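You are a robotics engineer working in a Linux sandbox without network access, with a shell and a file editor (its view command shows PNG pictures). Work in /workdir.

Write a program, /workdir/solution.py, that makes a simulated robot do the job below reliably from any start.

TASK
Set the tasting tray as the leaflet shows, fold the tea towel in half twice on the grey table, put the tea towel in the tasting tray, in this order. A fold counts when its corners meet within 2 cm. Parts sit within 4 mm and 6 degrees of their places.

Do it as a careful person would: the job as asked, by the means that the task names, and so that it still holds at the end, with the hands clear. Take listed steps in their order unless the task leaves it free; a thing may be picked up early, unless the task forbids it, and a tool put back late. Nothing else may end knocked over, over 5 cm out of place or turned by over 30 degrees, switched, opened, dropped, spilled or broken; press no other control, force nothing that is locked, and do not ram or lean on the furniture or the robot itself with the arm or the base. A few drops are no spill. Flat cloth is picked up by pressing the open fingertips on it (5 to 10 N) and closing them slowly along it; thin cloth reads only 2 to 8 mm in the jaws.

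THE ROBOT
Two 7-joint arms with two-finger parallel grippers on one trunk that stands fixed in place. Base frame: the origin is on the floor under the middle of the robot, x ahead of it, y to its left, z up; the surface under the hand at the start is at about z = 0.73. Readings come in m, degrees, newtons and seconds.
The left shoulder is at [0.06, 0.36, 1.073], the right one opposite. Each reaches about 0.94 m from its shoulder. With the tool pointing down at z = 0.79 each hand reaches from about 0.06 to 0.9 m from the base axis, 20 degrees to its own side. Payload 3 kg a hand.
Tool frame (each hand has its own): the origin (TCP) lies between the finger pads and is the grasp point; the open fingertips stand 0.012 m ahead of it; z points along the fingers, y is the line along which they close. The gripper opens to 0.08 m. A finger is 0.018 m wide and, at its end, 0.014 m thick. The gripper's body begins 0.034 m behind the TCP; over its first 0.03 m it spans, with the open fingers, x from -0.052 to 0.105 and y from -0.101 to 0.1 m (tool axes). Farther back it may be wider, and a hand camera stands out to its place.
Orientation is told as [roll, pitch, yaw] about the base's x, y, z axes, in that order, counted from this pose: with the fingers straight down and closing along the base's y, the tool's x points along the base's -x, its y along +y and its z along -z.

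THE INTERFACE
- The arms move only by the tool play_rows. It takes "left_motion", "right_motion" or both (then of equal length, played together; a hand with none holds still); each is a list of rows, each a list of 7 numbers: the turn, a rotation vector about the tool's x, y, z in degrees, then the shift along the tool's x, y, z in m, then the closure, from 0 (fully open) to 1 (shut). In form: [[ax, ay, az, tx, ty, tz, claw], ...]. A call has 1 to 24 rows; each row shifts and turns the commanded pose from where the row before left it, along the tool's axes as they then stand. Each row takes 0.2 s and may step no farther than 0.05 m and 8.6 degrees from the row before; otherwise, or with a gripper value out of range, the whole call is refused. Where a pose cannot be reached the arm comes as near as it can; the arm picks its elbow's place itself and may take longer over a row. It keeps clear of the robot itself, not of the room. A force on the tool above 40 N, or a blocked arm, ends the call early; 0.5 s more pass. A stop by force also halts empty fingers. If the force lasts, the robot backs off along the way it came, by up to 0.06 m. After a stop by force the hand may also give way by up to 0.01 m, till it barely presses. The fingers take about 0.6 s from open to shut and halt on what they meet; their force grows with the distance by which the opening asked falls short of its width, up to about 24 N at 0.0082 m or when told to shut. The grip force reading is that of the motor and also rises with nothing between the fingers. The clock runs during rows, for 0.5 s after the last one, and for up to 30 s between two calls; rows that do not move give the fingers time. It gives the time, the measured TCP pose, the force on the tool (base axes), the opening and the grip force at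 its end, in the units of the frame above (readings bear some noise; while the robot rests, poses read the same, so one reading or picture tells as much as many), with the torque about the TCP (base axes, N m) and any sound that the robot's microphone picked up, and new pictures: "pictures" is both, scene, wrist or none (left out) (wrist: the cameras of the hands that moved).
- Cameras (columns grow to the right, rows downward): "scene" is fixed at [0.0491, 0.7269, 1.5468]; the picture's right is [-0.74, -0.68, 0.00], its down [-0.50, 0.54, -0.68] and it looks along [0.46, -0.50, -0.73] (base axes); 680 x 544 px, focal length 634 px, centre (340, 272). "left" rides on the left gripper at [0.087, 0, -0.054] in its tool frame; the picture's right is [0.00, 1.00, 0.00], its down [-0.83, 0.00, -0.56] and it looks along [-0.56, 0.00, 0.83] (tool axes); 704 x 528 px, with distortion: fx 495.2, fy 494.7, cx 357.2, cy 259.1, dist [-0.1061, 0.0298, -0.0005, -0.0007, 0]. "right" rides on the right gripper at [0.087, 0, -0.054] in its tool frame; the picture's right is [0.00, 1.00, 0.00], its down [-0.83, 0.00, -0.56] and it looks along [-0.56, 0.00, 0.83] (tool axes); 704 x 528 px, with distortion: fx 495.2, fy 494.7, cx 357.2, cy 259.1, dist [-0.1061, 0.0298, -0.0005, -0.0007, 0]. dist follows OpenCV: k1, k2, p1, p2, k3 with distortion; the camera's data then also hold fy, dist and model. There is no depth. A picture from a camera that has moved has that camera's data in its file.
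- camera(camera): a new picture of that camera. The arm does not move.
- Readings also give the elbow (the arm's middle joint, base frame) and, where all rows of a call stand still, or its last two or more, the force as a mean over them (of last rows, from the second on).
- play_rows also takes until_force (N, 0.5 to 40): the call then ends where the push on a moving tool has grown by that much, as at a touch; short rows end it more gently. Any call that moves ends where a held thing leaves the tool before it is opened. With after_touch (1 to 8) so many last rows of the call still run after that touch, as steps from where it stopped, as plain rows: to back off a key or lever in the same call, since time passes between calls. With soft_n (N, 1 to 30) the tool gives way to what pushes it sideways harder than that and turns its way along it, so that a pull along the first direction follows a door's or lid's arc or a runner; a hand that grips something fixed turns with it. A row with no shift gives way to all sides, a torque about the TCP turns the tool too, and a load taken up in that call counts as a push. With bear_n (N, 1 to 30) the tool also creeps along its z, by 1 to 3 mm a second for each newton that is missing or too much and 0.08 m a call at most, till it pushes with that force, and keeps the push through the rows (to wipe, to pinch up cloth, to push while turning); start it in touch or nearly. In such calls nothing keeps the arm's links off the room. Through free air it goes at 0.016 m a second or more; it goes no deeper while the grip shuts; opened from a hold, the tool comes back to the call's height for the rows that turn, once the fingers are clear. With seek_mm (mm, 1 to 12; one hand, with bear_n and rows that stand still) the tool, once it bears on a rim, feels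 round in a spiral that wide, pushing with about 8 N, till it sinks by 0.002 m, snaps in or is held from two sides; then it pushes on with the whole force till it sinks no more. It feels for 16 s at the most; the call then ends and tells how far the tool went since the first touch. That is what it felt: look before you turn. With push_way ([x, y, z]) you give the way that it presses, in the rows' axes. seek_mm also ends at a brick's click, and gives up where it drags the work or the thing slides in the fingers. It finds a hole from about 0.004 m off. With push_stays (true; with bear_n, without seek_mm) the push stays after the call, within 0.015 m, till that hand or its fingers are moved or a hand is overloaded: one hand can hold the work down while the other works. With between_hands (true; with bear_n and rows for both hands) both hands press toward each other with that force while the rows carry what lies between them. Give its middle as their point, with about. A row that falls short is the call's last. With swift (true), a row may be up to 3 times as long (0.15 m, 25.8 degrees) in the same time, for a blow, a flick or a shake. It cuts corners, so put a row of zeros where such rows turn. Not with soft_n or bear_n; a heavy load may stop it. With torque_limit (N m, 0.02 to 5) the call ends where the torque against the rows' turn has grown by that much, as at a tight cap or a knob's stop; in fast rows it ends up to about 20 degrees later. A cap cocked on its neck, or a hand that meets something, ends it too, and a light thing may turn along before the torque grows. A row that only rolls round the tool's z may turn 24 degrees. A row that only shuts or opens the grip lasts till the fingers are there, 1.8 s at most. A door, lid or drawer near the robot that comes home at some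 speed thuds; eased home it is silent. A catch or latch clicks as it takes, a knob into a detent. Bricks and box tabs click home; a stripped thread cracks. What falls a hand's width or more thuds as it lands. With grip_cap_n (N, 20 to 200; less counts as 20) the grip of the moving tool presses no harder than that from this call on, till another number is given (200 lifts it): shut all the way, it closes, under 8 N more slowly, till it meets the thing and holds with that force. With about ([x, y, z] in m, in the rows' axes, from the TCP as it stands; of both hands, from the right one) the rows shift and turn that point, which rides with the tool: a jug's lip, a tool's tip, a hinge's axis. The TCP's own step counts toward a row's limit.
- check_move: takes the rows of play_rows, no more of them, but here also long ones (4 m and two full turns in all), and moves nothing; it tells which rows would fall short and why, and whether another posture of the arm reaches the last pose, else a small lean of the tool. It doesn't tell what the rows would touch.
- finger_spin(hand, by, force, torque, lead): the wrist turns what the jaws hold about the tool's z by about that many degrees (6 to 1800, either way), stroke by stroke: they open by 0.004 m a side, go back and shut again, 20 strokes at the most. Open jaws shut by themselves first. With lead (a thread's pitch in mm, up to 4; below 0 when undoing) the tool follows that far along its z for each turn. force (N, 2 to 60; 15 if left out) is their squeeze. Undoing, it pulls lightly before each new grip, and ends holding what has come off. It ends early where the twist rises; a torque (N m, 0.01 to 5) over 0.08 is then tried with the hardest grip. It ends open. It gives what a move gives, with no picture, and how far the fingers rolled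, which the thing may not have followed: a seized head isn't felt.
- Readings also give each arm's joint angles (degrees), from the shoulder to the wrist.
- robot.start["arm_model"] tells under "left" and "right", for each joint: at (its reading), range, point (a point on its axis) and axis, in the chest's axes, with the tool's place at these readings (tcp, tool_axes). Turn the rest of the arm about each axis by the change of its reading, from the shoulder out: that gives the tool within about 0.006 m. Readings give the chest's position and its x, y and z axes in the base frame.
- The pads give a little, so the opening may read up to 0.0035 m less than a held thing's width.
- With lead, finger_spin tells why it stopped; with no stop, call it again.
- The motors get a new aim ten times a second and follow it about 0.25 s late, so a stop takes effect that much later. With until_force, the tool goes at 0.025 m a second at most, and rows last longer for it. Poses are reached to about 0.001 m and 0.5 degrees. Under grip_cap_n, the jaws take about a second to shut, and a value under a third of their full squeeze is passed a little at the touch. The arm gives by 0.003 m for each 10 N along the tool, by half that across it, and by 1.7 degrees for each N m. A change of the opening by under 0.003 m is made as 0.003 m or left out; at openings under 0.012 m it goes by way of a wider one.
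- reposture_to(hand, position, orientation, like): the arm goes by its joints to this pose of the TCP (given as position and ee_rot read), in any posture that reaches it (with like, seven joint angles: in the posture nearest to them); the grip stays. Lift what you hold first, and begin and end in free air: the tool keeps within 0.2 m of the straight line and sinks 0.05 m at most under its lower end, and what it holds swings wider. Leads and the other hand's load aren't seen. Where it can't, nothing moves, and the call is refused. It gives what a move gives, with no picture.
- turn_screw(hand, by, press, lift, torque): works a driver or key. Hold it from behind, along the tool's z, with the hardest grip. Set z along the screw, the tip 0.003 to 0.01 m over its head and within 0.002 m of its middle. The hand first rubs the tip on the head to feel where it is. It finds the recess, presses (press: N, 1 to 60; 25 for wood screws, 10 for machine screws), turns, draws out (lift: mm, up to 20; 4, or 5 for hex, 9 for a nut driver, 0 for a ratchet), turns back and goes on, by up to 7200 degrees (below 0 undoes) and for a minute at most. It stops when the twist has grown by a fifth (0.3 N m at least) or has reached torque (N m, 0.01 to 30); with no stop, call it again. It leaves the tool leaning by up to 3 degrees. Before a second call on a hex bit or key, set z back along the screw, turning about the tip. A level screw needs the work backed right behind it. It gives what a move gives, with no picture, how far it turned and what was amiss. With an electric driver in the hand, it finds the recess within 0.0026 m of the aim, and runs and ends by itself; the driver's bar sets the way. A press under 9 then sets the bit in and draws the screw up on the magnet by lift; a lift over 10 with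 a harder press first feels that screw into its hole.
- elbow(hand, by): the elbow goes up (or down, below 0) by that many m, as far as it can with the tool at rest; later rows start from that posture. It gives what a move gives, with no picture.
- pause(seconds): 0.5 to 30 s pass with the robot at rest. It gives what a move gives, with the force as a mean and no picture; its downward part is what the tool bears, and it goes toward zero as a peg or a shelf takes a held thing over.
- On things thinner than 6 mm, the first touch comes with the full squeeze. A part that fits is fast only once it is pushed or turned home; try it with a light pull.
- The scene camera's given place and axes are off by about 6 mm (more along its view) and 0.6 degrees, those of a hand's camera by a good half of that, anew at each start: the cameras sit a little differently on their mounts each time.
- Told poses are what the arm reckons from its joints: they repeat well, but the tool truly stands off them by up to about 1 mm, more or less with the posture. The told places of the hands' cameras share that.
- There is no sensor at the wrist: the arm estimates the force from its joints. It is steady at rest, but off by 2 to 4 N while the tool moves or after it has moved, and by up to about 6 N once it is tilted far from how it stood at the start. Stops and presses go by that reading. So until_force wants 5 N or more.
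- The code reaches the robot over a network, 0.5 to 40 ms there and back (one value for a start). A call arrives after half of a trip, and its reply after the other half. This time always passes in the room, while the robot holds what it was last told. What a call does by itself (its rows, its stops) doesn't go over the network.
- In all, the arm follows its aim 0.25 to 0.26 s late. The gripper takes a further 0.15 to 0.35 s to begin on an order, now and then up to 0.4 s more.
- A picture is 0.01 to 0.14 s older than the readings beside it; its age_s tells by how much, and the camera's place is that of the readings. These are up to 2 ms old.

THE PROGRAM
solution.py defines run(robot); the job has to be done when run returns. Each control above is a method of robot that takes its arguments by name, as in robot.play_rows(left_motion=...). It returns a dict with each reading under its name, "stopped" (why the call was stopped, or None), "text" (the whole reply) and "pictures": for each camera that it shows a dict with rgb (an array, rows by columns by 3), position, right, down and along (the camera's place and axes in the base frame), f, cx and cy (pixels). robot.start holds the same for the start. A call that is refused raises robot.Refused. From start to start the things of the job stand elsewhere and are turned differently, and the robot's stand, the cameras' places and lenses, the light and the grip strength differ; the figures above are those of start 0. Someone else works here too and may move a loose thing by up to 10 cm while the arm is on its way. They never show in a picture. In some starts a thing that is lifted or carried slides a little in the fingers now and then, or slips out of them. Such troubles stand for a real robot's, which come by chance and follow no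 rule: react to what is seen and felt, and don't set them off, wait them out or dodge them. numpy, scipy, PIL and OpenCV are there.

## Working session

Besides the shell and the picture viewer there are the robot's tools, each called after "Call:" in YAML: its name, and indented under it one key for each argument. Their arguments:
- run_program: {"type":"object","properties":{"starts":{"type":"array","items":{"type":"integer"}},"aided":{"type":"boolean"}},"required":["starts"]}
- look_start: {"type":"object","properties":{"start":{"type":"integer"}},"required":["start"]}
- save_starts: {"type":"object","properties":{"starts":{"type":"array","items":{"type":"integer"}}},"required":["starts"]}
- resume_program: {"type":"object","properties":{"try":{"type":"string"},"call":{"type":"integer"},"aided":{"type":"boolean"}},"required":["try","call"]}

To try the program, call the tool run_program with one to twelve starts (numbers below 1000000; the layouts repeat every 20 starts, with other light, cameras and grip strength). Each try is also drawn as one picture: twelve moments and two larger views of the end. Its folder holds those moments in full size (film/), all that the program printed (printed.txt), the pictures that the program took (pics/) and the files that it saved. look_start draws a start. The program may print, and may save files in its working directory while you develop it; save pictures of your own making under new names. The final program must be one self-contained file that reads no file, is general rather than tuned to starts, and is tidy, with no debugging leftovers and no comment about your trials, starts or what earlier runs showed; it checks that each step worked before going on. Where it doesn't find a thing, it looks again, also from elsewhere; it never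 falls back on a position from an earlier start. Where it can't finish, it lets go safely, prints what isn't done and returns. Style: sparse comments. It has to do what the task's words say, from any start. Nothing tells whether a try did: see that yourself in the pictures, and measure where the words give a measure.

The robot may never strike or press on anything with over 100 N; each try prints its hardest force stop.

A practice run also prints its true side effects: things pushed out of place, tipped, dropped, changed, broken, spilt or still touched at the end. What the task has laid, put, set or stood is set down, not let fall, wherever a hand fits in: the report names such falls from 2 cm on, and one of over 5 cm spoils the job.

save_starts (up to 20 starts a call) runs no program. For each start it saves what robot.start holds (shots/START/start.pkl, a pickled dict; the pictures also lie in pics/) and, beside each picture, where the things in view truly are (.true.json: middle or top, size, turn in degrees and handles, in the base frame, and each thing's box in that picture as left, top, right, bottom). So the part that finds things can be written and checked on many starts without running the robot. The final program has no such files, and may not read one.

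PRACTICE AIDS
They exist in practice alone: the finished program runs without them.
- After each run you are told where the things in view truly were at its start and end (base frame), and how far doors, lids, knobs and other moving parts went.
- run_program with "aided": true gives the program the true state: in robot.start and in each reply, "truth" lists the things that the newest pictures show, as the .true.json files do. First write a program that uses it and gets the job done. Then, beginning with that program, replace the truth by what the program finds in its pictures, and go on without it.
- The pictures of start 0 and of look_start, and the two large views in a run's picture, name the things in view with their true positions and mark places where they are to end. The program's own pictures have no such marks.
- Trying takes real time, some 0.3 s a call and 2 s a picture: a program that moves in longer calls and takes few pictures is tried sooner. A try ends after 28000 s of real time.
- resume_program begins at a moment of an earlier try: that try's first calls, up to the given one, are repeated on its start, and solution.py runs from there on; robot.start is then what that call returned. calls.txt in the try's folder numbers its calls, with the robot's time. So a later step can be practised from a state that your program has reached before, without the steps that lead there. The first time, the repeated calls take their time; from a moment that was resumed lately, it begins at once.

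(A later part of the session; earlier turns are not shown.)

```bash
cd /workdir; cut -c1-220 runs/144_start28/log.txt | tail -70; cat src/40_tray.py
```

```text
  85   86 #57   inspect cup (array([-0.1,  0.7,  1.2]), [0.99, 1.0]) 0
  89   88 #59   parts {'basket': (0.86, [0.381, -0.097]), 'cup lid': (0.88, [0.64, -0.125]), 'sand timer': (0.92, [0.583, 0.016]), 'caddy': (0.94, [0.576, -0.041]), 'caddy lid': (0.95, [0.666, 0.023])}
  89   88 #59  plan basket 0.0 0 0 0
  95   96 #67   grip 0.0583 [ 0.4  1.8 54.5]
  98  100 #69 TROUBLE the right hand did not arrive (stopped in row 7 (right hand): the held thing left the tool; the commanded pose is now the measured one) {'name': 'infuser basket', 'centre': [0.485, -0.013, 0.756], '
 102  104 #74 tray 0.89 Tray(row=array([ 0.45757391, -0.31374308]), yaw=-0.5)
 105  107 #76   parts {'cup lid': (0.88, [0.645, -0.126]), 'sand timer': (0.92, [0.585, 0.016]), 'caddy': (0.93, [0.578, -0.041]), 'caddy lid': (0.94, [0.669, 0.022])}
 109  110 #78   parts {'cup lid': (0.9, [0.644, -0.127]), 'sand timer': (0.85, [0.584, 0.017]), 'caddy': (0.9, [0.578, -0.042]), 'caddy lid': (0.9, [0.672, 0.022])}
 112  114 #80   parts {'cup lid': (0.9, [0.644, -0.126]), 'sand timer': (0.89, [0.585, 0.017]), 'caddy': (0.83, [0.578, -0.043]), 'caddy lid': (0.94, [0.668, 0.021])}
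 116  118 #82   parts {'cup lid': (0.91, [0.642, -0.127]), 'sand timer': (0.9, [0.583, 0.016]), 'caddy': (0.88, [0.576, -0.041]), 'caddy lid': (0.94, [0.669, 0.021])}
 120  122 #84   parts {'cup lid': (0.83, [0.643, -0.128]), 'sand timer': (0.92, [0.584, 0.014]), 'caddy': (0.88, [0.578, -0.043]), 'caddy lid': (0.89, [0.668, 0.019])}
 123  124 #86   parts {'cup lid': (0.89, [0.644, -0.124]), 'sand timer': (0.91, [0.586, 0.018]), 'caddy': (0.92, [0.579, -0.039]), 'caddy lid': (0.94, [0.67, 0.024])}
 127  128 #88   parts {'cup lid': (0.85, [0.644, -0.129])}
 127  128 #88 TROUBLE the basket was not found {'name': 'infuser basket', 'centre': [0.485, -0.013, 0.756], 'size': [0.059, 0.058, 0.055], 'yaw': -163.0, 'tilt': 78, 'foot_top_z': [0.71, 0.802]}
 130  132 #91 tray 0.87 Tray(row=array([ 0.45999796, -0.31374057]), yaw=-0.5)
 133  134 #93   parts {'cup lid': (0.88, [0.642, -0.126]), 'sand timer': (0.93, [0.584, 0.016]), 'caddy': (0.94, [0.578, -0.041]), 'caddy lid': (0.95, [0.668, 0.023])}
 137  137 #95   parts {'cup lid': (0.91, [0.643, -0.126]), 'sand timer': (0.85, [0.583, 0.017]), 'caddy': (0.89, [0.577, -0.041]), 'caddy lid': (0.9, [0.672, 0.023])}
 140  141 #97   parts {'cup lid': (0.91, [0.643, -0.126]), 'sand timer': (0.9, [0.585, 0.017]), 'caddy': (0.83, [0.578, -0.042]), 'caddy lid': (0.95, [0.668, 0.022])}
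 144  146 #99   parts {'cup lid': (0.91, [0.642, -0.127]), 'sand timer': (0.91, [0.583, 0.016]), 'caddy': (0.89, [0.576, -0.041]), 'caddy lid': (0.95, [0.669, 0.022])}
 148  150 #101   parts {'cup lid': (0.84, [0.643, -0.127]), 'sand timer': (0.92, [0.584, 0.015]), 'caddy': (0.88, [0.579, -0.042]), 'caddy lid': (0.95, [0.67, 0.021])}
 151  153 #103   parts {'cup lid': (0.89, [0.642, -0.125]), 'sand timer': (0.93, [0.584, 0.016]), 'caddy': (0.93, [0.577, -0.041]), 'caddy lid': (0.95, [0.668, 0.023])}
 155  157 #105   parts {'cup lid': (0.83, [0.645, -0.129])}
 155  157 #105 TROUBLE the basket was not found {'name': 'infuser basket', 'centre': [0.485, -0.013, 0.756], 'size': [0.059, 0.058, 0.055], 'yaw': -163.0, 'tilt': 78, 'foot_top_z': [0.71, 0.802]}
 158  161 #108 tray 0.87 Tray(row=array([ 0.45999796, -0.31374057]), yaw=0.0)
 162  164 #110   parts {'cup lid': (0.9, [0.642, -0.127]), 'sand timer': (0.92, [0.584, 0.015]), 'caddy': (0.93, [0.577, -0.043]), 'caddy lid': (0.95, [0.668, 0.021])}
 166  167 #112   parts {'cup lid': (0.89, [0.643, -0.127]), 'sand timer': (0.84, [0.583, 0.016]), 'caddy': (0.91, [0.577, -0.042]), 'caddy lid': (0.89, [0.671, 0.022])}
 170  171 #114   parts {'cup lid': (0.9, [0.644, -0.126]), 'sand timer': (0.91, [0.586, 0.016]), 'caddy': (0.85, [0.579, -0.043]), 'caddy lid': (0.95, [0.668, 0.022])}
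 174  176 #116   parts {'cup lid': (0.92, [0.642, -0.127]), 'sand timer': (0.92, [0.583, 0.016]), 'caddy': (0.88, [0.576, -0.041]), 'caddy lid': (0.94, [0.669, 0.021])}
 178  179 #118   parts {'cup lid': (0.82, [0.643, -0.127]), 'sand timer': (0.89, [0.584, 0.015]), 'caddy': (0.86, [0.578, -0.042]), 'caddy lid': (0.94, [0.669, 0.021])}
 182  182 #120   parts {'cup lid': (0.9, [0.641, -0.125]), 'sand timer': (0.93, [0.583, 0.016]), 'caddy': (0.92, [0.577, -0.04]), 'caddy lid': (0.95, [0.667, 0.023])}
 186  186 #122   parts {'cup lid': (0.76, [0.645, -0.128])}
 186  186 #122 TROUBLE the basket was not found {'name': 'infuser basket', 'centre': [0.485, -0.013, 0.756], 'size': [0.059, 0.058, 0.055], 'yaw': -163.0, 'tilt': 78, 'foot_top_z': [0.71, 0.802]}
 188  189 #125 tray 0.88 Tray(row=array([ 0.460422  , -0.31473806]), yaw=-0.5)
 192  192 #127   parts {'cup lid': (0.86, [0.64, -0.125]), 'sand timer': (0.9, [0.583, 0.016]), 'caddy': (0.94, [0.576, -0.041]), 'caddy lid': (0.94, [0.666, 0.022])}
 195  194 #129   parts {'cup lid': (0.88, [0.643, -0.126]), 'sand timer': (0.84, [0.584, 0.018]), 'caddy': (0.9, [0.577, -0.041]), 'caddy lid': (0.9, [0.672, 0.023])}
 199  198 #131   parts {'cup lid': (0.89, [0.642, -0.126]), 'sand timer': (0.9, [0.584, 0.017]), 'caddy': (0.85, [0.578, -0.042]), 'caddy lid': (0.95, [0.668, 0.023])}
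 202  202 #133   parts {'cup lid': (0.9, [0.642, -0.127]), 'sand timer': (0.89, [0.584, 0.016]), 'caddy': (0.9, [0.577, -0.042]), 'caddy lid': (0.94, [0.669, 0.021])}
 206  205 #135   parts {'cup lid': (0.82, [0.642, -0.127]), 'sand timer': (0.92, [0.583, 0.015]), 'caddy': (0.88, [0.577, -0.042]), 'caddy lid': (0.94, [0.667, 0.022])}
 209  207 #137   parts {'cup lid': (0.88, [0.643, -0.124]), 'sand timer': (0.93, [0.584, 0.017]), 'caddy': (0.94, [0.578, -0.04]), 'caddy lid': (0.95, [0.669, 0.024])}
 212  211 #139   parts {'cup lid': (0.76, [0.643, -0.131])}
 212  211 #139 TROUBLE the basket was not found {'name': 'infuser basket', 'centre': [0.485, -0.013, 0.756], 'size': [0.059, 0.058, 0.055], 'yaw': -163.0, 'tilt': 78, 'foot_top_z': [0.71, 0.802]}
 215  214 #142 tray 0.88 Tray(row=array([ 0.460422  , -0.31273806]), yaw=0.0)
 218  216 #144   parts {'cup lid': (0.88, [0.641, -0.126]), 'sand timer': (0.91, [0.584, 0.015]), 'caddy': (0.94, [0.577, -0.042]), 'caddy lid': (0.94, [0.667, 0.022])}
 222  220 #146   parts {'cup lid': (0.88, [0.643, -0.126]), 'sand timer': (0.85, [0.583, 0.017]), 'caddy': (0.87, [0.576, -0.042]), 'caddy lid': (0.89, [0.671, 0.023])}
 225  223 #148   parts {'cup lid': (0.91, [0.643, -0.124]), 'sand timer': (0.91, [0.584, 0.019]), 'caddy': (0.85, [0.577, -0.041]), 'caddy lid': (0.95, [0.667, 0.024])}
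 229  227 #150   parts {'cup lid': (0.91, [0.641, -0.126]), 'sand timer': (0.87, [0.583, 0.016]), 'caddy': (0.89, [0.576, -0.041]), 'caddy lid': (0.94, [0.668, 0.021])}
 232  230 #152   parts {'cup lid': (0.82, [0.643, -0.126]), 'sand timer': (0.9, [0.583, 0.016]), 'caddy': (0.87, [0.578, -0.041]), 'caddy lid': (0.94, [0.668, 0.023])}
 235  233 #154   parts {'cup lid': (0.89, [0.641, -0.125]), 'sand timer': (0.9, [0.583, 0.016]), 'caddy': (0.93, [0.577, -0.04]), 'caddy lid': (0.95, [0.667, 0.023])}
 238  237 #156   parts {'cup lid': (0.83, [0.643, -0.129])}
 238  237 #156 TROUBLE the basket was not found {'name': 'infuser basket', 'centre': [0.485, -0.013, 0.756], 'size': [0.059, 0.058, 0.055], 'yaw': -163.0, 'tilt': 78, 'foot_top_z': [0.71, 0.802]}
 241  240 #159 tray 0.88 Tray(row=array([ 0.46084605, -0.31373554]), yaw=-0.5)
 244  243 #161   parts {'cup lid': (0.87, [0.642, -0.126]), 'sand timer': (0.92, [0.584, 0.015]), 'caddy': (0.94, [0.577, -0.042]), 'caddy lid': (0.94, [0.667, 0.022])}
 247  246 #163   parts {'cup lid': (0.89, [0.644, -0.127]), 'sand timer': (0.84, [0.584, 0.017]), 'caddy': (0.88, [0.577, -0.041]), 'caddy lid': (0.91, [0.672, 0.023])}
 250  250 #165   parts {'cup lid': (0.9, [0.644, -0.126]), 'sand timer': (0.9, [0.585, 0.017]), 'caddy': (0.84, [0.578, -0.043]), 'caddy lid': (0.95, [0.668, 0.022])}
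 254  254 #167   parts {'cup lid': (0.9, [0.644, -0.127]), 'sand timer': (0.91, [0.585, 0.015]), 'caddy': (0.9, [0.578, -0.042]), 'caddy lid': (0.95, [0.671, 0.021])}
 257  257 #169   parts {'cup lid': (0.84, [0.643, -0.127]), 'sand timer': (0.91, [0.584, 0.015]), 'caddy': (0.88, [0.578, -0.042]), 'caddy lid': (0.95, [0.669, 0.022])}
 261  261 #171   parts {'cup lid': (0.9, [0.641, -0.126]), 'sand timer': (0.94, [0.583, 0.015]), 'caddy': (0.93, [0.577, -0.041]), 'caddy lid': (0.96, [0.667, 0.022])}
 264  264 #173   parts {'cup lid': (0.79, [0.643, -0.13])}
 264  264 #173 TROUBLE the basket was not found {'name': 'infuser basket', 'centre': [0.485, -0.013, 0.756], 'size': [0.059, 0.058, 0.055], 'yaw': -163.0, 'tilt': 78, 'foot_top_z': [0.71, 0.802]}
 267  267 #176 tray 0.88 Tray(row=array([ 0.46084605, -0.31373554]), yaw=0.0)
 270  270 #178   parts {'cup lid': (0.86, [0.647, -0.125]), 'sand timer': (0.9, [0.586, 0.017]), 'caddy': (0.94, [0.58, -0.04]), 'caddy lid': (0.94, [0.671, 0.024])}
 273  273 #180   parts {'cup lid': (0.88, [0.643, -0.127]), 'sand timer': (0.85, [0.583, 0.016]), 'caddy': (0.89, [0.577, -0.042]), 'caddy lid': (0.91, [0.672, 0.022])}
 277  277 #182   parts {'cup lid': (0.91, [0.643, -0.125]), 'sand timer': (0.89, [0.584, 0.017]), 'caddy': (0.84, [0.577, -0.042]), 'caddy lid': (0.95, [0.667, 0.022])}
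 281  282 #184   parts {'cup lid': (0.91, [0.641, -0.126]), 'sand timer': (0.9, [0.583, 0.016]), 'caddy': (0.89, [0.576, -0.041]), 'caddy lid': (0.95, [0.668, 0.022])}
 284  284 #186   parts {'cup lid': (0.84, [0.642, -0.129]), 'sand timer': (0.92, [0.582, 0.013]), 'caddy': (0.88, [0.577, -0.044]), 'caddy lid': (0.95, [0.667, 0.019])}
 288  287 #188   parts {'cup lid': (0.88, [0.643, -0.125]), 'sand timer': (0.9, [0.585, 0.016]), 'caddy': (0.93, [0.579, -0.041]), 'caddy lid': (0.94, [0.669, 0.022])}
 292  292 #190   parts {'cup lid': (0.78, [0.645, -0.129])}
 292  292 #190 TROUBLE the basket was not found {'name': 'infuser basket', 'centre': [0.485, -0.013, 0.756], 'size': [0.059, 0.058, 0.055], 'yaw': -163.0, 'tilt': 78, 'foot_top_z': [0.71, 0.802]}
 295  295 #193 tray 0.88 Tray(row=array([ 0.46084605, -0.31373554]), yaw=0.0)
 295  295 #193 GAVE UP the basket could not be set
# ---------------------------------------------------------------- setting the tray

SEARCH = [np.zeros(2)] + [r * way(a) for r, first in ((0.0016, 0), (0.003, 30)) for a in range(first, 360, 60)]


def part_points(part):
    return outline([(h, part.radius) for h in (0, part.height / 2, part.height)], count=12)[0]


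def grasp_pose(part, foot, yaw, lean):
    """The tool's pose with its pads on the upper end of the part."""
    axes = tool(yaw, lean)
    height = part.tips + 0.012 * np.cos(np.radians(lean)) + 0.008 * abs(np.sin(np.radians(lean)))
    middle = min(height - 0.003, (part.tips + part.height) / 2)
    return foot + UP * middle + axes[:, 2] * (height - middle) / axes[2, 2], axes


class Hold:
    """Where a part sits in the fingers. Its edges, as seen right after gripping, tell if it slides or swings."""

    def __init__(self, part, hand, view, foot):
        self.part, self.hand = part, hand
        self.points, self.tangents = outline(part.face + part.sides, heading(view.place - foot), 55, 60)
        self.down = -view.hand[2, :3]
        self.seat = np.linalg.inv(view.hand) @ frame(foot, np.eye(3))
        self.seat[1, 3] = 0
        nudges = [frame([x, y, 0], np.eye(3)) @ self.seat for x, y in block((-0.003, 0.003), (-0.003, 0.003), (0, 0), 0.0004)[:, :2]]
        sharpness = self.profiles(view, nudges)[..., 4:9].max(-1).mean(-1)
        self.seat[1, 3] = nudges[sharpness.argmax()][1, 3]
        self.first, self.slide = self.seat, 0.0
        self.edges = self.profiles(view, [self.seat])[0]
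        self.edges -= self.edges.mean(-1, keepdims=True)

    def profiles(self, view, seats):
        """For each seat and each circle of the part, the mean edge strength across it."""
        poses = view.hand @ np.array(seats)
        uv, ahead = (view.project(p @ poses[:, :3, :3].transpose(0, 2, 1) + poses[:, None, :3, 3])
                     for p in (self.points, self.points + 0.0005 * self.tangents))
        normal = (ahead - uv)[..., ::-1] * [1, -1] / (np.linalg.norm(ahead - uv, axis=-1, keepdims=True) + 1e-9)
        across = sample(view.log, uv[:, :, None] + normal[:, :, None] * np.linspace(-8.5, 8.5, 14)[:, None])
        slope = np.linalg.norm(np.diff(across, axis=2), axis=-1)
        return (slope / (slope + 0.06)).reshape(len(seats), len(self.part.face + self.part.sides), -1, 13).mean(2)

    def moved(self, slide, swing):
        return frame(slide * self.down, Rotation.from_euler("y", swing, degrees=True).as_matrix()) @ self.first

    def best(self, view, slides, swings, circles):
        trials = [(slide, swing) for slide in slides for swing in swings]
        now, then = self.profiles(view, [self.moved(*t) for t in trials])[:, :circles], self.edges[:circles]
        now -= now.mean(-1, keepdims=True)
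        power = (then ** 2).sum()
        match = (now * then).sum((1, 2)) / np.sqrt(power * np.maximum((now ** 2).sum((1, 2)), 0.5 * power))
        return float(match.max()), trials[match.argmax()]

    def update(self, view):
        """Follow a slide by the upper circles, as the foot may be hidden; returns whether the part hangs straight."""
        upper = sum(height > 0.005 for height, _ in self.part.face + self.part.sides)
        still = self.best(view, self.slide + np.array([-0.0003, 0, 0.0003]), [0], upper)[0]
        slid, (slide, _) = self.best(view, np.arange(-0.01, 0.02, 0.0003), [0], upper)
        note("   hold", round(still, 2), round(slid, 2), round(slide * 1e3, 1))
        if max(still, slid) < 0.6:
            swung, motion = self.best(view, np.arange(-0.003, 0.012, 0.0006), np.arange(-30, 30.1, 1.2), None)
            note("   swung", round(swung, 2), round(motion[0] * 1e3, 1), round(motion[1], 1))
            if swung > 0.8:
                self.seat = self.moved(*motion)
                return abs(motion[1]) < 3
        if slid > still + 0.15:
            self.slide = slide
        self.seat = self.moved(self.slide, 0)
        return max(still, slid) > 0.4

    def load(self, slack=0.0):
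        points = carried(self.seat, part_points(self.part))
        return np.r_[points, points + slack * self.down]

    def pose_for(self, foot, yaw):
        """The tool's pose that stands the part upright on this point."""
        upright = self.seat[:3, :3].T
        axes = spin(yaw - heading(upright[:, 1]) + 90) @ upright
        return foot - axes @ self.seat[:3, 3], axes

    def mask(self, view):
        corners = view.project(carried(view.hand, self.load() * 1.05), True)
        cv2.fillConvexPoly(view.free, cv2.convexHull(corners.astype(np.int32)), 0)


class TraySetter:
    def __init__(self, bench):
        self.bench, self.arms = bench, bench.arms
        self.hold = None

    def goal(self, part):
        return at(self.bench.tray.pocket(part.pocket), part.seat)

    def survey(self, wanted):
        """Look over the table until the wanted part is found."""
        bench = self.bench
        spots = [(0.12, 0.27), (0.08, 0.33), (0.14, 0.05), (0.1, 0.48), (0.0, 0.2), (0.22, 0.25), (0.1, -0.15)]
        views = []
        bench.loose.pop(wanted, None)
        for k, spot in enumerate(spots):
            views.append(bench.look_at("right", at(bench.tray.spot(*spot)), 0.5, 12 * (k % 2), 30 - 18 * (k % 2)))
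            bench.note_borders(views[-1])
            self.note_parts(views)
            missing = [p for p in LEAFLET_ORDER if bench.foot_of(p) is None]
            if bench.leaflet and wanted not in missing and (not missing or k >= 3):
                return
        if wanted not in bench.loose:
            raise Trouble(f"the {wanted.name} was not found")

    def note_parts(self, views):
        bench = self.bench
        grid = Grid(bench.tray.row - [0.2, 0.3], bench.tray.row + [0.42, 0.7], 0.001)
        taken = [bench.foot_of(p) for p in bench.seated]
        found = {}
        for part in LEAFLET_ORDER:
            if part in bench.seated:
                continue
            for score, xy in spot_part(views[-1], part, grid, count=4):
                if score > (0.55 if part.colour in (is_grey, is_green) else 0.3) and all(dist(xy, t) > 0.028 for t in taken):
                    if part.colour is is_grey and CUP not in bench.seated:
                        score = self.agreement(views, part, xy)
                    found[part] = max(found.get(part, (0.35, None)), (score, xy), key=lambda f: f[0])
        bench.loose.update({part: at(xy) for part, (_, xy) in found.items() if xy is not None})
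        note("  parts", {p.name: (round(s, 2), None if xy is None else xy.round(3).tolist()) for p, (s, xy) in found.items()})

    @staticmethod
    def agreement(views, part, xy):
        """Cup and basket have the same rim. It coincides between views only at its true height, and the cup's is white."""
        feet = [(view, fit_part(view, part, at(xy))) for view in views if view.sees(at(xy, part.height))]
        feet = [(view, foot) for view, foot in feet if foot is not None and dist(foot, xy) < 0.02]
        if len(feet) < 2 or (min(whiteness(view, part, foot) for view, foot in feet) > 0.27) != (part is CUP):
            return 0.0
        return float(ramp(np.median([dist(foot, xy) for _, foot in feet[:-1]]), 0.006, 0.001))

    def inspect(self, part, foot):
        """Where the part stands near this place, seen aslant and from above, and whether it stands level."""
        views = [self.bench.look_at("right", foot + UP * part.height, 0.19, 0, pitch) for pitch in (0, 34)]
        foot = locate(views, part, foot)
        note("  inspect", part.name, None if foot is None else (((foot - self.goal(part)) * 1e3).round(1), [round(fit_level(v, part.face, foot)[1], 2) for v in views]), self.arms.robot.truth[TRUE[part.name]]["tilt"])
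        return foot, foot is not None and fit_level(views[0], part.face, foot, give=0.003)[1] > 0.72

    def stance(self, hand, part, foot, lean, width, without):
        """The best turn of the hand at this place: (cost, yaw)."""
        body, options = hand_points(width), []
        for yaw in range(-100, 101, 10):
            point, axes = grasp_pose(part, foot, yaw, lean)
            gap = self.bench.room(body @ axes.T + point, without)
            effort = max(strain(hand, point, axes), strain(hand, point + 0.07 * UP, axes))
            options.append((ramp(gap, 0.016, 0.004) + 10 * ramp(gap, 0.004, -0.02) + effort ** 2
                            + 10 * ramp(effort, 0.85, 1.2) + abs(yaw) / 300, yaw))
        return min(options)

    def plan(self, hand, part, goal):
        """(cost, lean, yaw to take it, yaw to put it down); the lean stays, so the part stays upright."""
        foot, options = self.bench.loose[part], []
        stack = [part, part.under, part.under and part.under.under]
        for lean in (0, 10, -10, 18, -18, 26):
            take = self.stance(hand, part, foot, lean, min(part.grip + 0.022, 0.08), stack if foot[2] > TABLE + 0.02 else [part])
            put = self.stance(hand, part, goal, lean, part.grip + 0.012, stack)
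            options.append((take[0] + put[0] + abs(lean) / 40, lean, take[1], put[1]))
        return min(options)

    def take(self, hand, part, lean, yaw):
        bench, arms = self.bench, self.arms
        arms.opening[hand] = min(part.grip + 0.022, 0.08)
        place = bench.loose[part]
        point, axes = grasp_pose(part, place, yaw, lean)
        bench.travel(hand, point + 0.075 * UP, axes, margin=0.02)
        view = arms.look(hand)
        foot = fit_part(view, part, place)
        if foot is None or dist(foot, place) > 0.012:
            raise Trouble(f"the {part.name} is not where it was")
        if part is CUP and whiteness(view, part, foot) < 0.2:
            raise Trouble("this is not the cup")
        point = grasp_pose(part, foot, yaw, lean)[0]
        stopped = arms.move(hand, np.r_[point[:2], foot[2] + part.height + 0.022], axes, 0.025)
        score, xy = spot_part(arms.look(hand), part, Grid.around(foot, 0.04, 0.0007), foot[2] - TABLE, 1)[0]
        if stopped or score < 0.15 or dist(xy, foot) > 0.005:
            raise Trouble(f"the {part.name} has moved")
        if arms.move(hand, point, axes, 0.005, until_force=12) or arms.settle(hand, point, axes):
            raise Trouble(f"the fingers met something at the {part.name}")
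        arms.grip([hand], 0.0)
        hold = Hold(part, hand, arms.look(hand), foot)
        note("  grip", arms.width(hand), (hold.seat[:3, 3] * 1e3).round(1))
        if abs(arms.width(hand) - part.grip) > 0.004:
            raise Trouble(f"the {part.name} is not well in the fingers")
        del bench.loose[part]
        self.hold = hold

    def holding(self):
        return self.hold and abs(self.arms.width(self.hold.hand) - self.hold.part.grip) < 0.005

    def check(self, straight=True):
        if not self.holding():
            raise Trouble(f"the {self.hold.part.name} slipped out")
        view = self.arms.look(self.hold.hand)
        if not self.hold.update(view) and straight:
            raise Trouble(f"the {self.hold.part.name} has turned in the fingers")
        self.hold.mask(view)
        return view

    def carry(self, foot, yaw):
        hold = self.hold
        self.bench.travel(hold.hand, *hold.pose_for(foot, yaw), hold.load(0.008), margin=0.006, step=0.03)

    def sight(self, view, part):
        """The middle of the opening that the part goes into."""
        tray = self.bench.tray
        if part.under:
            foot = fit_part(view, part.under, self.goal(part.under))
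        else:
            radius = POCKETS[part.pocket][1]
            grid = Grid.around(tray.pocket(part.pocket), radius + 0.016, 0.0007)
            rgb, valid = view.chart(grid, DECK)
            (score, index), = peaks(ring_score(edge_field(np.log(rgb + 8), valid, 0.8), [radius], grid.cell), 1, 1)
            foot, share = fit_level(view, [(DECK, radius)], at(grid.xy(index)))
            foot = foot if score > 0.25 and share > 0.5 else None
        if foot is None:
            raise Trouble(f"the place for the {part.name} was not seen")
        note("  sight", ((foot[:2] - tray.pocket(part.pocket)) * 1e3).round(1))
        tray.row = tray.row + foot[:2] - tray.pocket(part.pocket)
        return foot[:2]

    def insert(self, xy, yaw):
        """Try the aim, then a ring round it, until the part sinks in."""
        arms, hold = self.arms, self.hold
        part, hand = hold.part, hold.hand
        self.bench.travel(hand, *hold.pose_for(at(xy, part.entry + 0.014), yaw), hold.load(), margin=0.002, step=0.025)
        for offset in SEARCH:
            self.check()
            above, axes = hold.pose_for(at(xy + offset, part.entry + 0.003), yaw)
            if arms.settle(hand, above, axes, 0.01):
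                break
            free = arms.force(hand)[2]
            arms.move(hand, above - 0.007 * UP, axes, 0.0025)
            note("  probe", (offset * 1e3).round(1), round((above[2] - arms.point(hand)[2] - 0.003) * 1e3, 1), arms.force(hand))
            if above[2] - arms.point(hand)[2] > 0.0053 and arms.force(hand)[2] - free < 7:
                home = np.r_[arms.point(hand)[:2], above[2] - 0.003 - part.entry + part.seat]
                if arms.point(hand)[2] > home[2] + 0.008:
                    arms.move(hand, home + 0.004 * UP, axes, 0.005, until_force=12)
                arms.move(hand, home, axes, 0.002, until_force=9)
                note("  home", round((arms.point(hand)[2] - home[2]) * 1e3, 1), arms.force(hand))
                slide = hold.slide
                self.check(straight=False)
                if arms.point(hand)[2] - (hold.slide - slide) < home[2] + min(0.009, part.entry - part.seat - 0.002):
                    return
            arms.move(hand, np.r_[arms.point(hand)[:2], above[2] + 0.002], axes, 0.008)
        raise Trouble(f"the {part.name} does not go in")

    def release(self):
        hand, self.hold = self.hold.hand, None
        self.arms.grip([hand], min(self.arms.width(hand) + 0.012, 0.08))
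        self.arms.shift([hand], 0.05 * UP, 0.02)

    def free_spot(self, hand):
        """Bare table beside the tray, in easy reach."""
        bench = self.bench
        spots = [at(bench.tray.spot(ahead, left)) for ahead in np.arange(0, 0.25, 0.03) for left in np.arange(0.17, 0.34, 0.03)]
        return max(spots, key=lambda p: min(bench.room(p[None]), 0.07)
                   - 0.05 * max(strain(h, p + 0.06 * UP, tool()) for h in {hand, "right"}))

    def put_down(self, spot, yaw):
        hold = self.hold
        self.arms.shift([hold.hand], 0.015 * UP, 0.015)
        self.carry(spot + 0.016 * UP, yaw)
        self.check(straight=False)
        self.arms.move(hold.hand, *hold.pose_for(spot + 0.006 * UP, yaw), step=0.003, until_force=9)
        self.arms.move(hold.hand, *hold.pose_for(spot - 0.002 * UP, yaw), step=0.003, until_force=9)
        self.bench.loose[hold.part] = spot
        self.release()

    def set_part(self, part):
        bench = self.bench
        cost, lean, take_yaw, put_yaw = self.plan("right", part, self.goal(part))
        note(" plan", part.name, round(cost, 2), lean, take_yaw, put_yaw)
        if cost > 3:
            spot = self.free_spot("left")
            other = self.plan("left", part, spot)
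            if other[0] < cost - 1:
                bench.park("right")
                self.take("left", part, *other[1:3])
                self.put_down(spot, other[3])
                bench.park("left")
                return
        self.take("right", part, lean, take_yaw)
        aside = way(put_yaw) * (2 * part.radius - 0.005)
        self.arms.shift(["right"], 0.016 * UP, 0.008)
        self.carry(at(self.goal(part)[:2] + aside, max(part.entry + 0.018, WALL + 0.016)), put_yaw)
        self.insert(self.sight(self.check(), part), put_yaw)
        self.release()
        bench.loose[part] = self.goal(part)

    def recover(self):
        """Set down what is held, get the hands clear and find the tray again."""
        bench, arms = self.bench, self.arms
        if self.holding():
            hand = self.hold.hand
            try:
                self.put_down(self.free_spot(hand), heading(arms.axes(hand)[:, 1]) - 90)
            except Trouble:
                if self.holding():
                    raise
        if self.hold:
            point, goal = arms.point(self.hold.hand), self.goal(self.hold.part)
            bench.loose[self.hold.part], self.hold = goal if dist(point, goal) < 0.03 else at(point), None
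        for hand in HANDS:
            if arms.point(hand)[2] < TABLE + 0.16:
                arms.grip([hand], min(arms.width(hand) + 0.012, 0.08))
                arms.shift([hand], 0.08 * UP, 0.02)
        bench.park("left")
        bench.find_tray()

    def find(self, part):
        """Bring the part's place up to date; returns whether it sits where it belongs."""
        bench = self.bench
        for surveyed in (False, True):
            if part in bench.loose and bench.tray.gap(bench.loose[part]) < 0:
                foot, level = self.inspect(part, bench.loose[part])
                if foot is not None:
                    bench.loose[part] = foot
                    return level and dist(foot, self.goal(part)) < 0.006 and abs(foot[2] - self.goal(part)[2]) < 0.004
            if not surveyed:
                self.survey(part)
        return False

    def recheck(self):
        """Whatever no longer shows in its place counts as loose again."""
        bench = self.bench
        view = bench.find_tray()
        for part in (CUP_LID, TIMER, CADDY_LID):
            foot = fit_part(view, part, self.goal(part))
            if foot is None or dist(foot, self.goal(part)) > 0.005:
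                bench.seated.remove(part)
                bench.loose[part] = self.goal(part)

    def run(self):
        bench = self.bench
        for rechecks in range(3):
            for part in LEAFLET_ORDER:
                for _ in range(8):
                    try:
                        if part in bench.seated:
                            break
                        if self.find(part):
                            del bench.loose[part]
                            bench.seated.append(part)
                        else:
                            self.set_part(part)
                    except Trouble as trouble:
                        note("TROUBLE", trouble, self.arms.robot.truth.get(TRUE[part.name]))
                        self.recover()
                if part not in bench.seated:
                    raise Trouble(f"the {part.name} could not be set")
            if rechecks < 2:
                self.recheck()
            if not bench.loose:
                return
```

```bash
cd /workdir; python3 dev/mkstates.py; cat dev/land.py; python3 dev/land.py 144_start25 144_start30 144_start32 144_start34 144_start51 | tail -30
```

```text
import sys; sys.path.insert(0,'/workdir/dev')
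from t6 import *
import t6, json, glob
out=[];names=[]
for r in sys.argv[1:]:
  for d in sorted(glob.glob(f'/workdir/runs/{r}_start*')):
    run=d.split('/')[-1]
    try: rows=[json.loads(l) for l in open(d+'/data.txt')]
    except Exception: continue
    ks=[b for a,b in zip(rows,rows[1:]) if a['tag']=='diagonal' and b['tag']=='look']
    if not ks: continue
    S,log=load(run)
    for x in ks:
        k=x['n']; T=np.array(x['T']); v=S[max(c for c in S if c<=k and S[c].hand in HANDS)].view()
        cl=Cloth(v,Grid.around(T.mean(0)[:2],.42,.001),tray_of(run))
        g=Grid(cl.middle-[.13,.31],cl.middle+[.22,.31],.002); rgb,ok=v.chart(g,.003); im=np.ascontiguousarray((rgb*ok[...,None]).astype(np.uint8)[...,::-1])
        px=lambda p: tuple(int(round(x)) for x in g.index(p[:2])[::-1])
        for i,p in enumerate(T): cv2.circle(im,px(p),2,(0,0,255),-1)
        e=cl.long_edge()
        if e:
            cv2.line(im,px(e[0][0]),px(e[0][1]),(255,255,0),1); cv2.circle(im,px(e[0][0]),5,(255,255,0),1)
        out.append(im); names.append(f'{run}@{k}'.replace('_start','_'))
print(len(out)); mont(out,'/workdir/view/a.png',5,1,names)
0Traceback (most recent call last):
  File "/workdir/dev/land.py", line 23, in <module>
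    print(len(out)); mont(out,'/workdir/view/a.png',5,1,names)
                     ~~~~^^^^^^^^^^^^^^^^^^^^^^^^^^^^^^^^^^^^^
  File "/workdir/dev/mont.py", line 5, in mont
    h=max(i.shape[0] for i in ims); w=max(i.shape[1] for i in ims)
ValueError: max() iterable argument is empty
```

View /workdir/view/a.png

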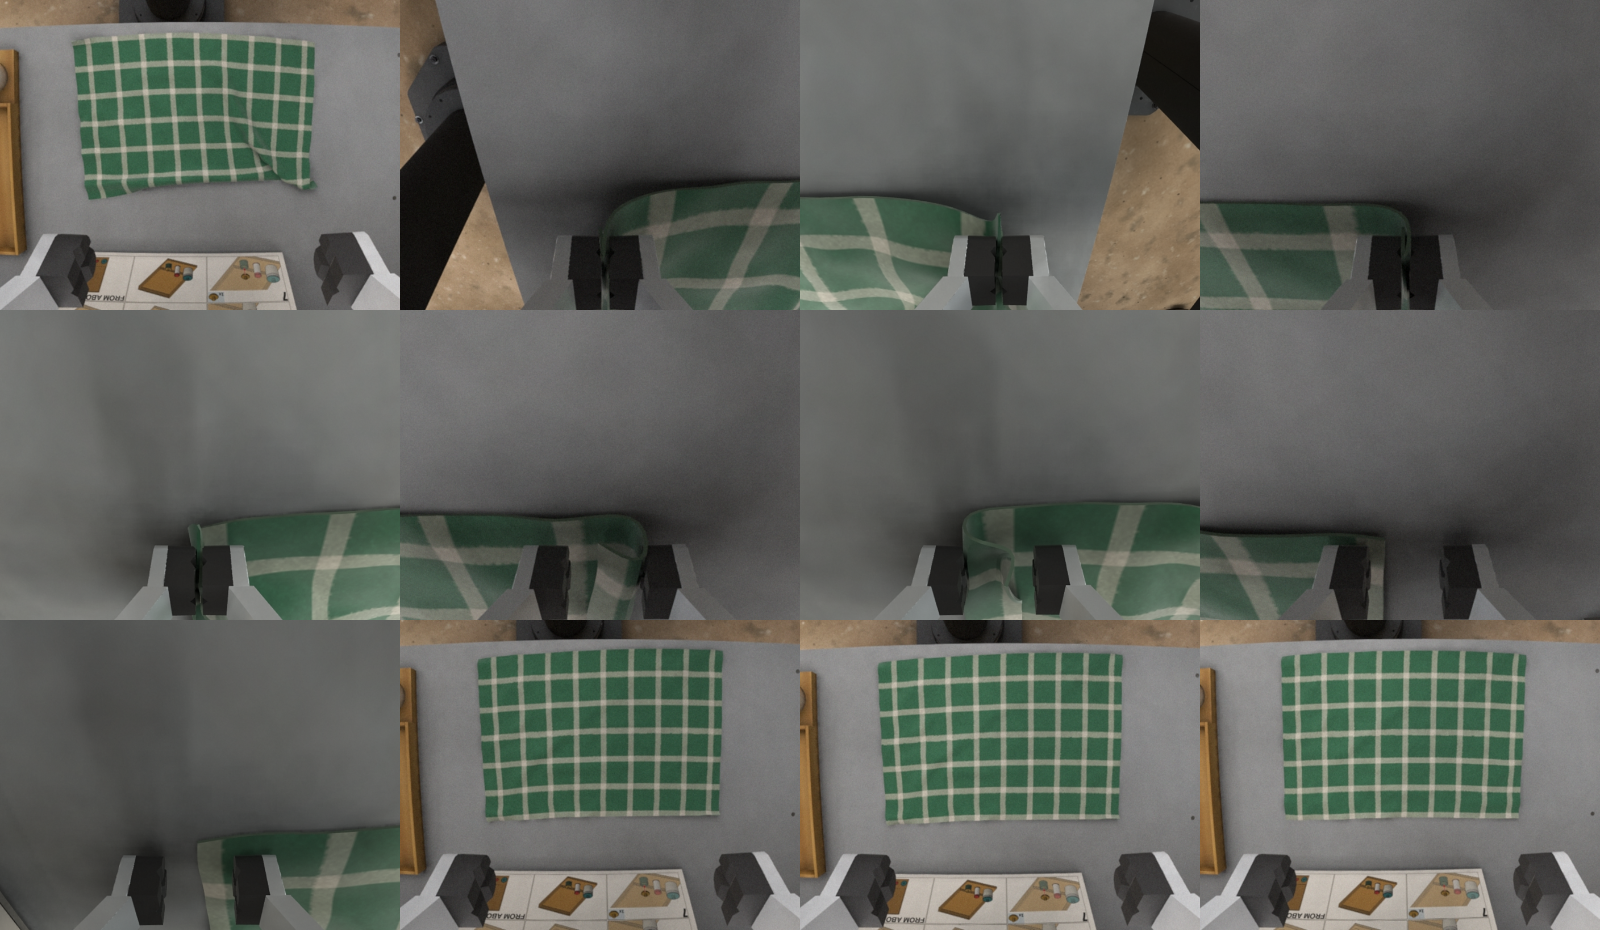

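```bash
cd /workdir; python3 dev/land.py 144 | tail -3; sed -n 58,72p runs/144_start28/trace.txt | cut -c1-260
```

```text
14
#58 87.7 play_rows R[7 [  75.1  204.1 -234.2] c0.00] p[ 0.5561 -0.0438  1.1381] r[-0.2 24.8  0.3] f[-0.7  0.9  0.3] w0.0800 g0 {} 
#59 87.7 camera {'camera': 'right'} 
#60 91.4 play_rows R[9 [102.8 -51.8 310.3] c0.00] p[ 0.3802 -0.0955  0.8598] r[ 0.1  0.  -0.3] f[0.1 1.1 1.3] w0.0800 g0 {} 
#61 91.4 camera {'camera': 'right'} 
#62 92.6 play_rows R[3 [ 3.5 -2.5 52.8] c0.00] p[ 0.3768 -0.0978  0.807 ] r[ 0.   0.2 -0.2] f[-1.9  0.4  0.8] w0.0800 g0 {} 
#63 92.6 camera {'camera': 'right'} 
#64 94.1 play_rows R[5 [ 0.  -0.1 22.8] c0.00] p[ 0.3766 -0.098   0.784 ] r[0.  0.2 0.3] f[-0.8  1.   0. ] w0.0800 g0 {'until_force': 12} 
#65 94.8 play_rows R[1 [-0.1  0.1 -0.2] c0.00] p[ 0.3767 -0.0981  0.7841] r[-0.2 -0.3 -0.3] f[-1.1  1.8 -0.4] w0.0800 g0 {} 
#66 96.5 play_rows R[1 [0. 0. 0.] c1.00] p[ 0.3766 -0.098   0.7843] r[-0.2 -0.3 -0.2] f[-0.9  1.9 -0.3] w0.0583 g20 {} 
#67 96.5 camera {'camera': 'right'} 
#68 97.6 play_rows R[3 [ -0.1  -0.1 -16. ] c1.00] p[ 0.3768 -0.0982  0.8001] r[-0.2 -0.3 -0.3] f[0.2 0.9 0.2] w0.0583 g20 {} 
#69 99.5 play_rows R[12 [-135.6 -150.7  -73.2] c1.00] p[ 0.5356 -0.1249  0.8463] r[ 0.3 -0.3  0.2] f[-0.5  1.   0.9] w0.0260 g0 {} stopped in row 7 (right hand): the held thing left the tool; the commanded pose is now the measured one
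#70 100.6 play_rows R[1 [0. 0. 0.] c0.53] p[ 0.5358 -0.1251  0.8465] r[ 0.2 -0.3  0.1] f[0. 1. 0.] w0.0382 g0 {} 
#71 101.9 play_rows R[4 [ -0.4   0.3 -80. ] c0.53] p[ 0.5353 -0.1252  0.9261] r[ 0.2 -0.3  0.2] f[-1.6  1.   0.4] w0.0382 g0 {} 
#72 102.6 play_rows L[1 [ 0.6 -0.2  0.5] c0.00] p[0.4205 0.4502 1.1005] r[-0.1 -0.2 -0.3] f[0.5 0.7 0.9] w0.0800 g0 {} 
```

View /workdir/view/a.png

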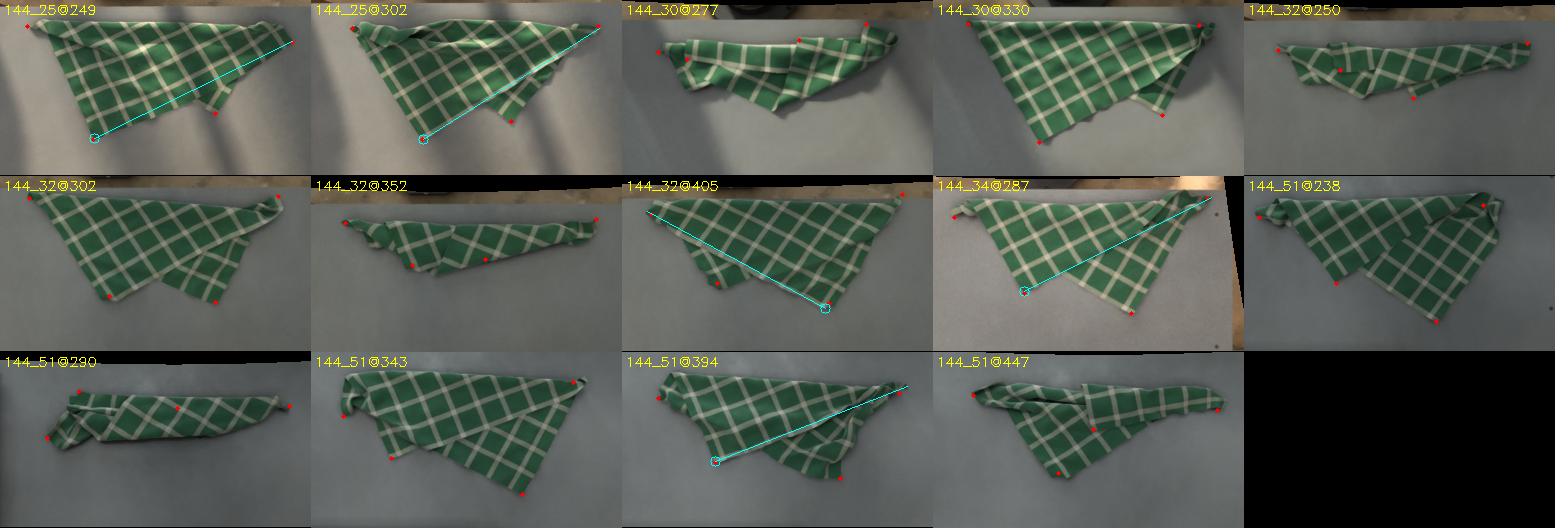

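```bash
cd /workdir; python3 - <<'P'
import cv2,glob,numpy as np
ims=[]
for r in (25,30,32,34):
    fs=sorted(glob.glob(f'runs/144_start{r}/pics/*.png'),key=lambda f:int(f.split('/')[-1].split('_')[0]))
    print(r,[f.split('/')[-1] for f in fs[-4:]], sorted(glob.glob(f'runs/144_start{r}/film/*'))[-3:])
    f=[f for f in fs if 'right' in f][-1]
    im=cv2.imread(f); ims.append(cv2.resize(im[60:460,130:600],None,fx=1.6,fy=1.6,interpolation=cv2.INTER_CUBIC))
cv2.imwrite('view/a.png',np.vstack([np.hstack(ims[:2]),np.hstack(ims[2:])]))
P
```

```text
25 ['528_left.png', '539_left.png', '549_scene.png', '555_right.png'] ['runs/144_start25/film/09_639s.png', 'runs/144_start25/film/10_738s.png', 'runs/144_start25/film/11_828s.png']
30 ['512_left.png', '514_left.png', '523_scene.png', '529_right.png'] ['runs/144_start30/film/09_632s.png', 'runs/144_start30/film/10_686s.png', 'runs/144_start30/film/11_795s.png']
32 ['612_left.png', '622_scene.png', '628_right.png', '630_right.png'] ['runs/144_start32/film/09_845s.png', 'runs/144_start32/film/10_899s.png', 'runs/144_start32/film/11_968s.png']
34 ['473_left.png', '485_left.png', '494_scene.png', '500_right.png'] ['runs/144_start34/film/09_584s.png', 'runs/144_start34/film/10_629s.png', 'runs/144_start34/film/11_698s.png']
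```

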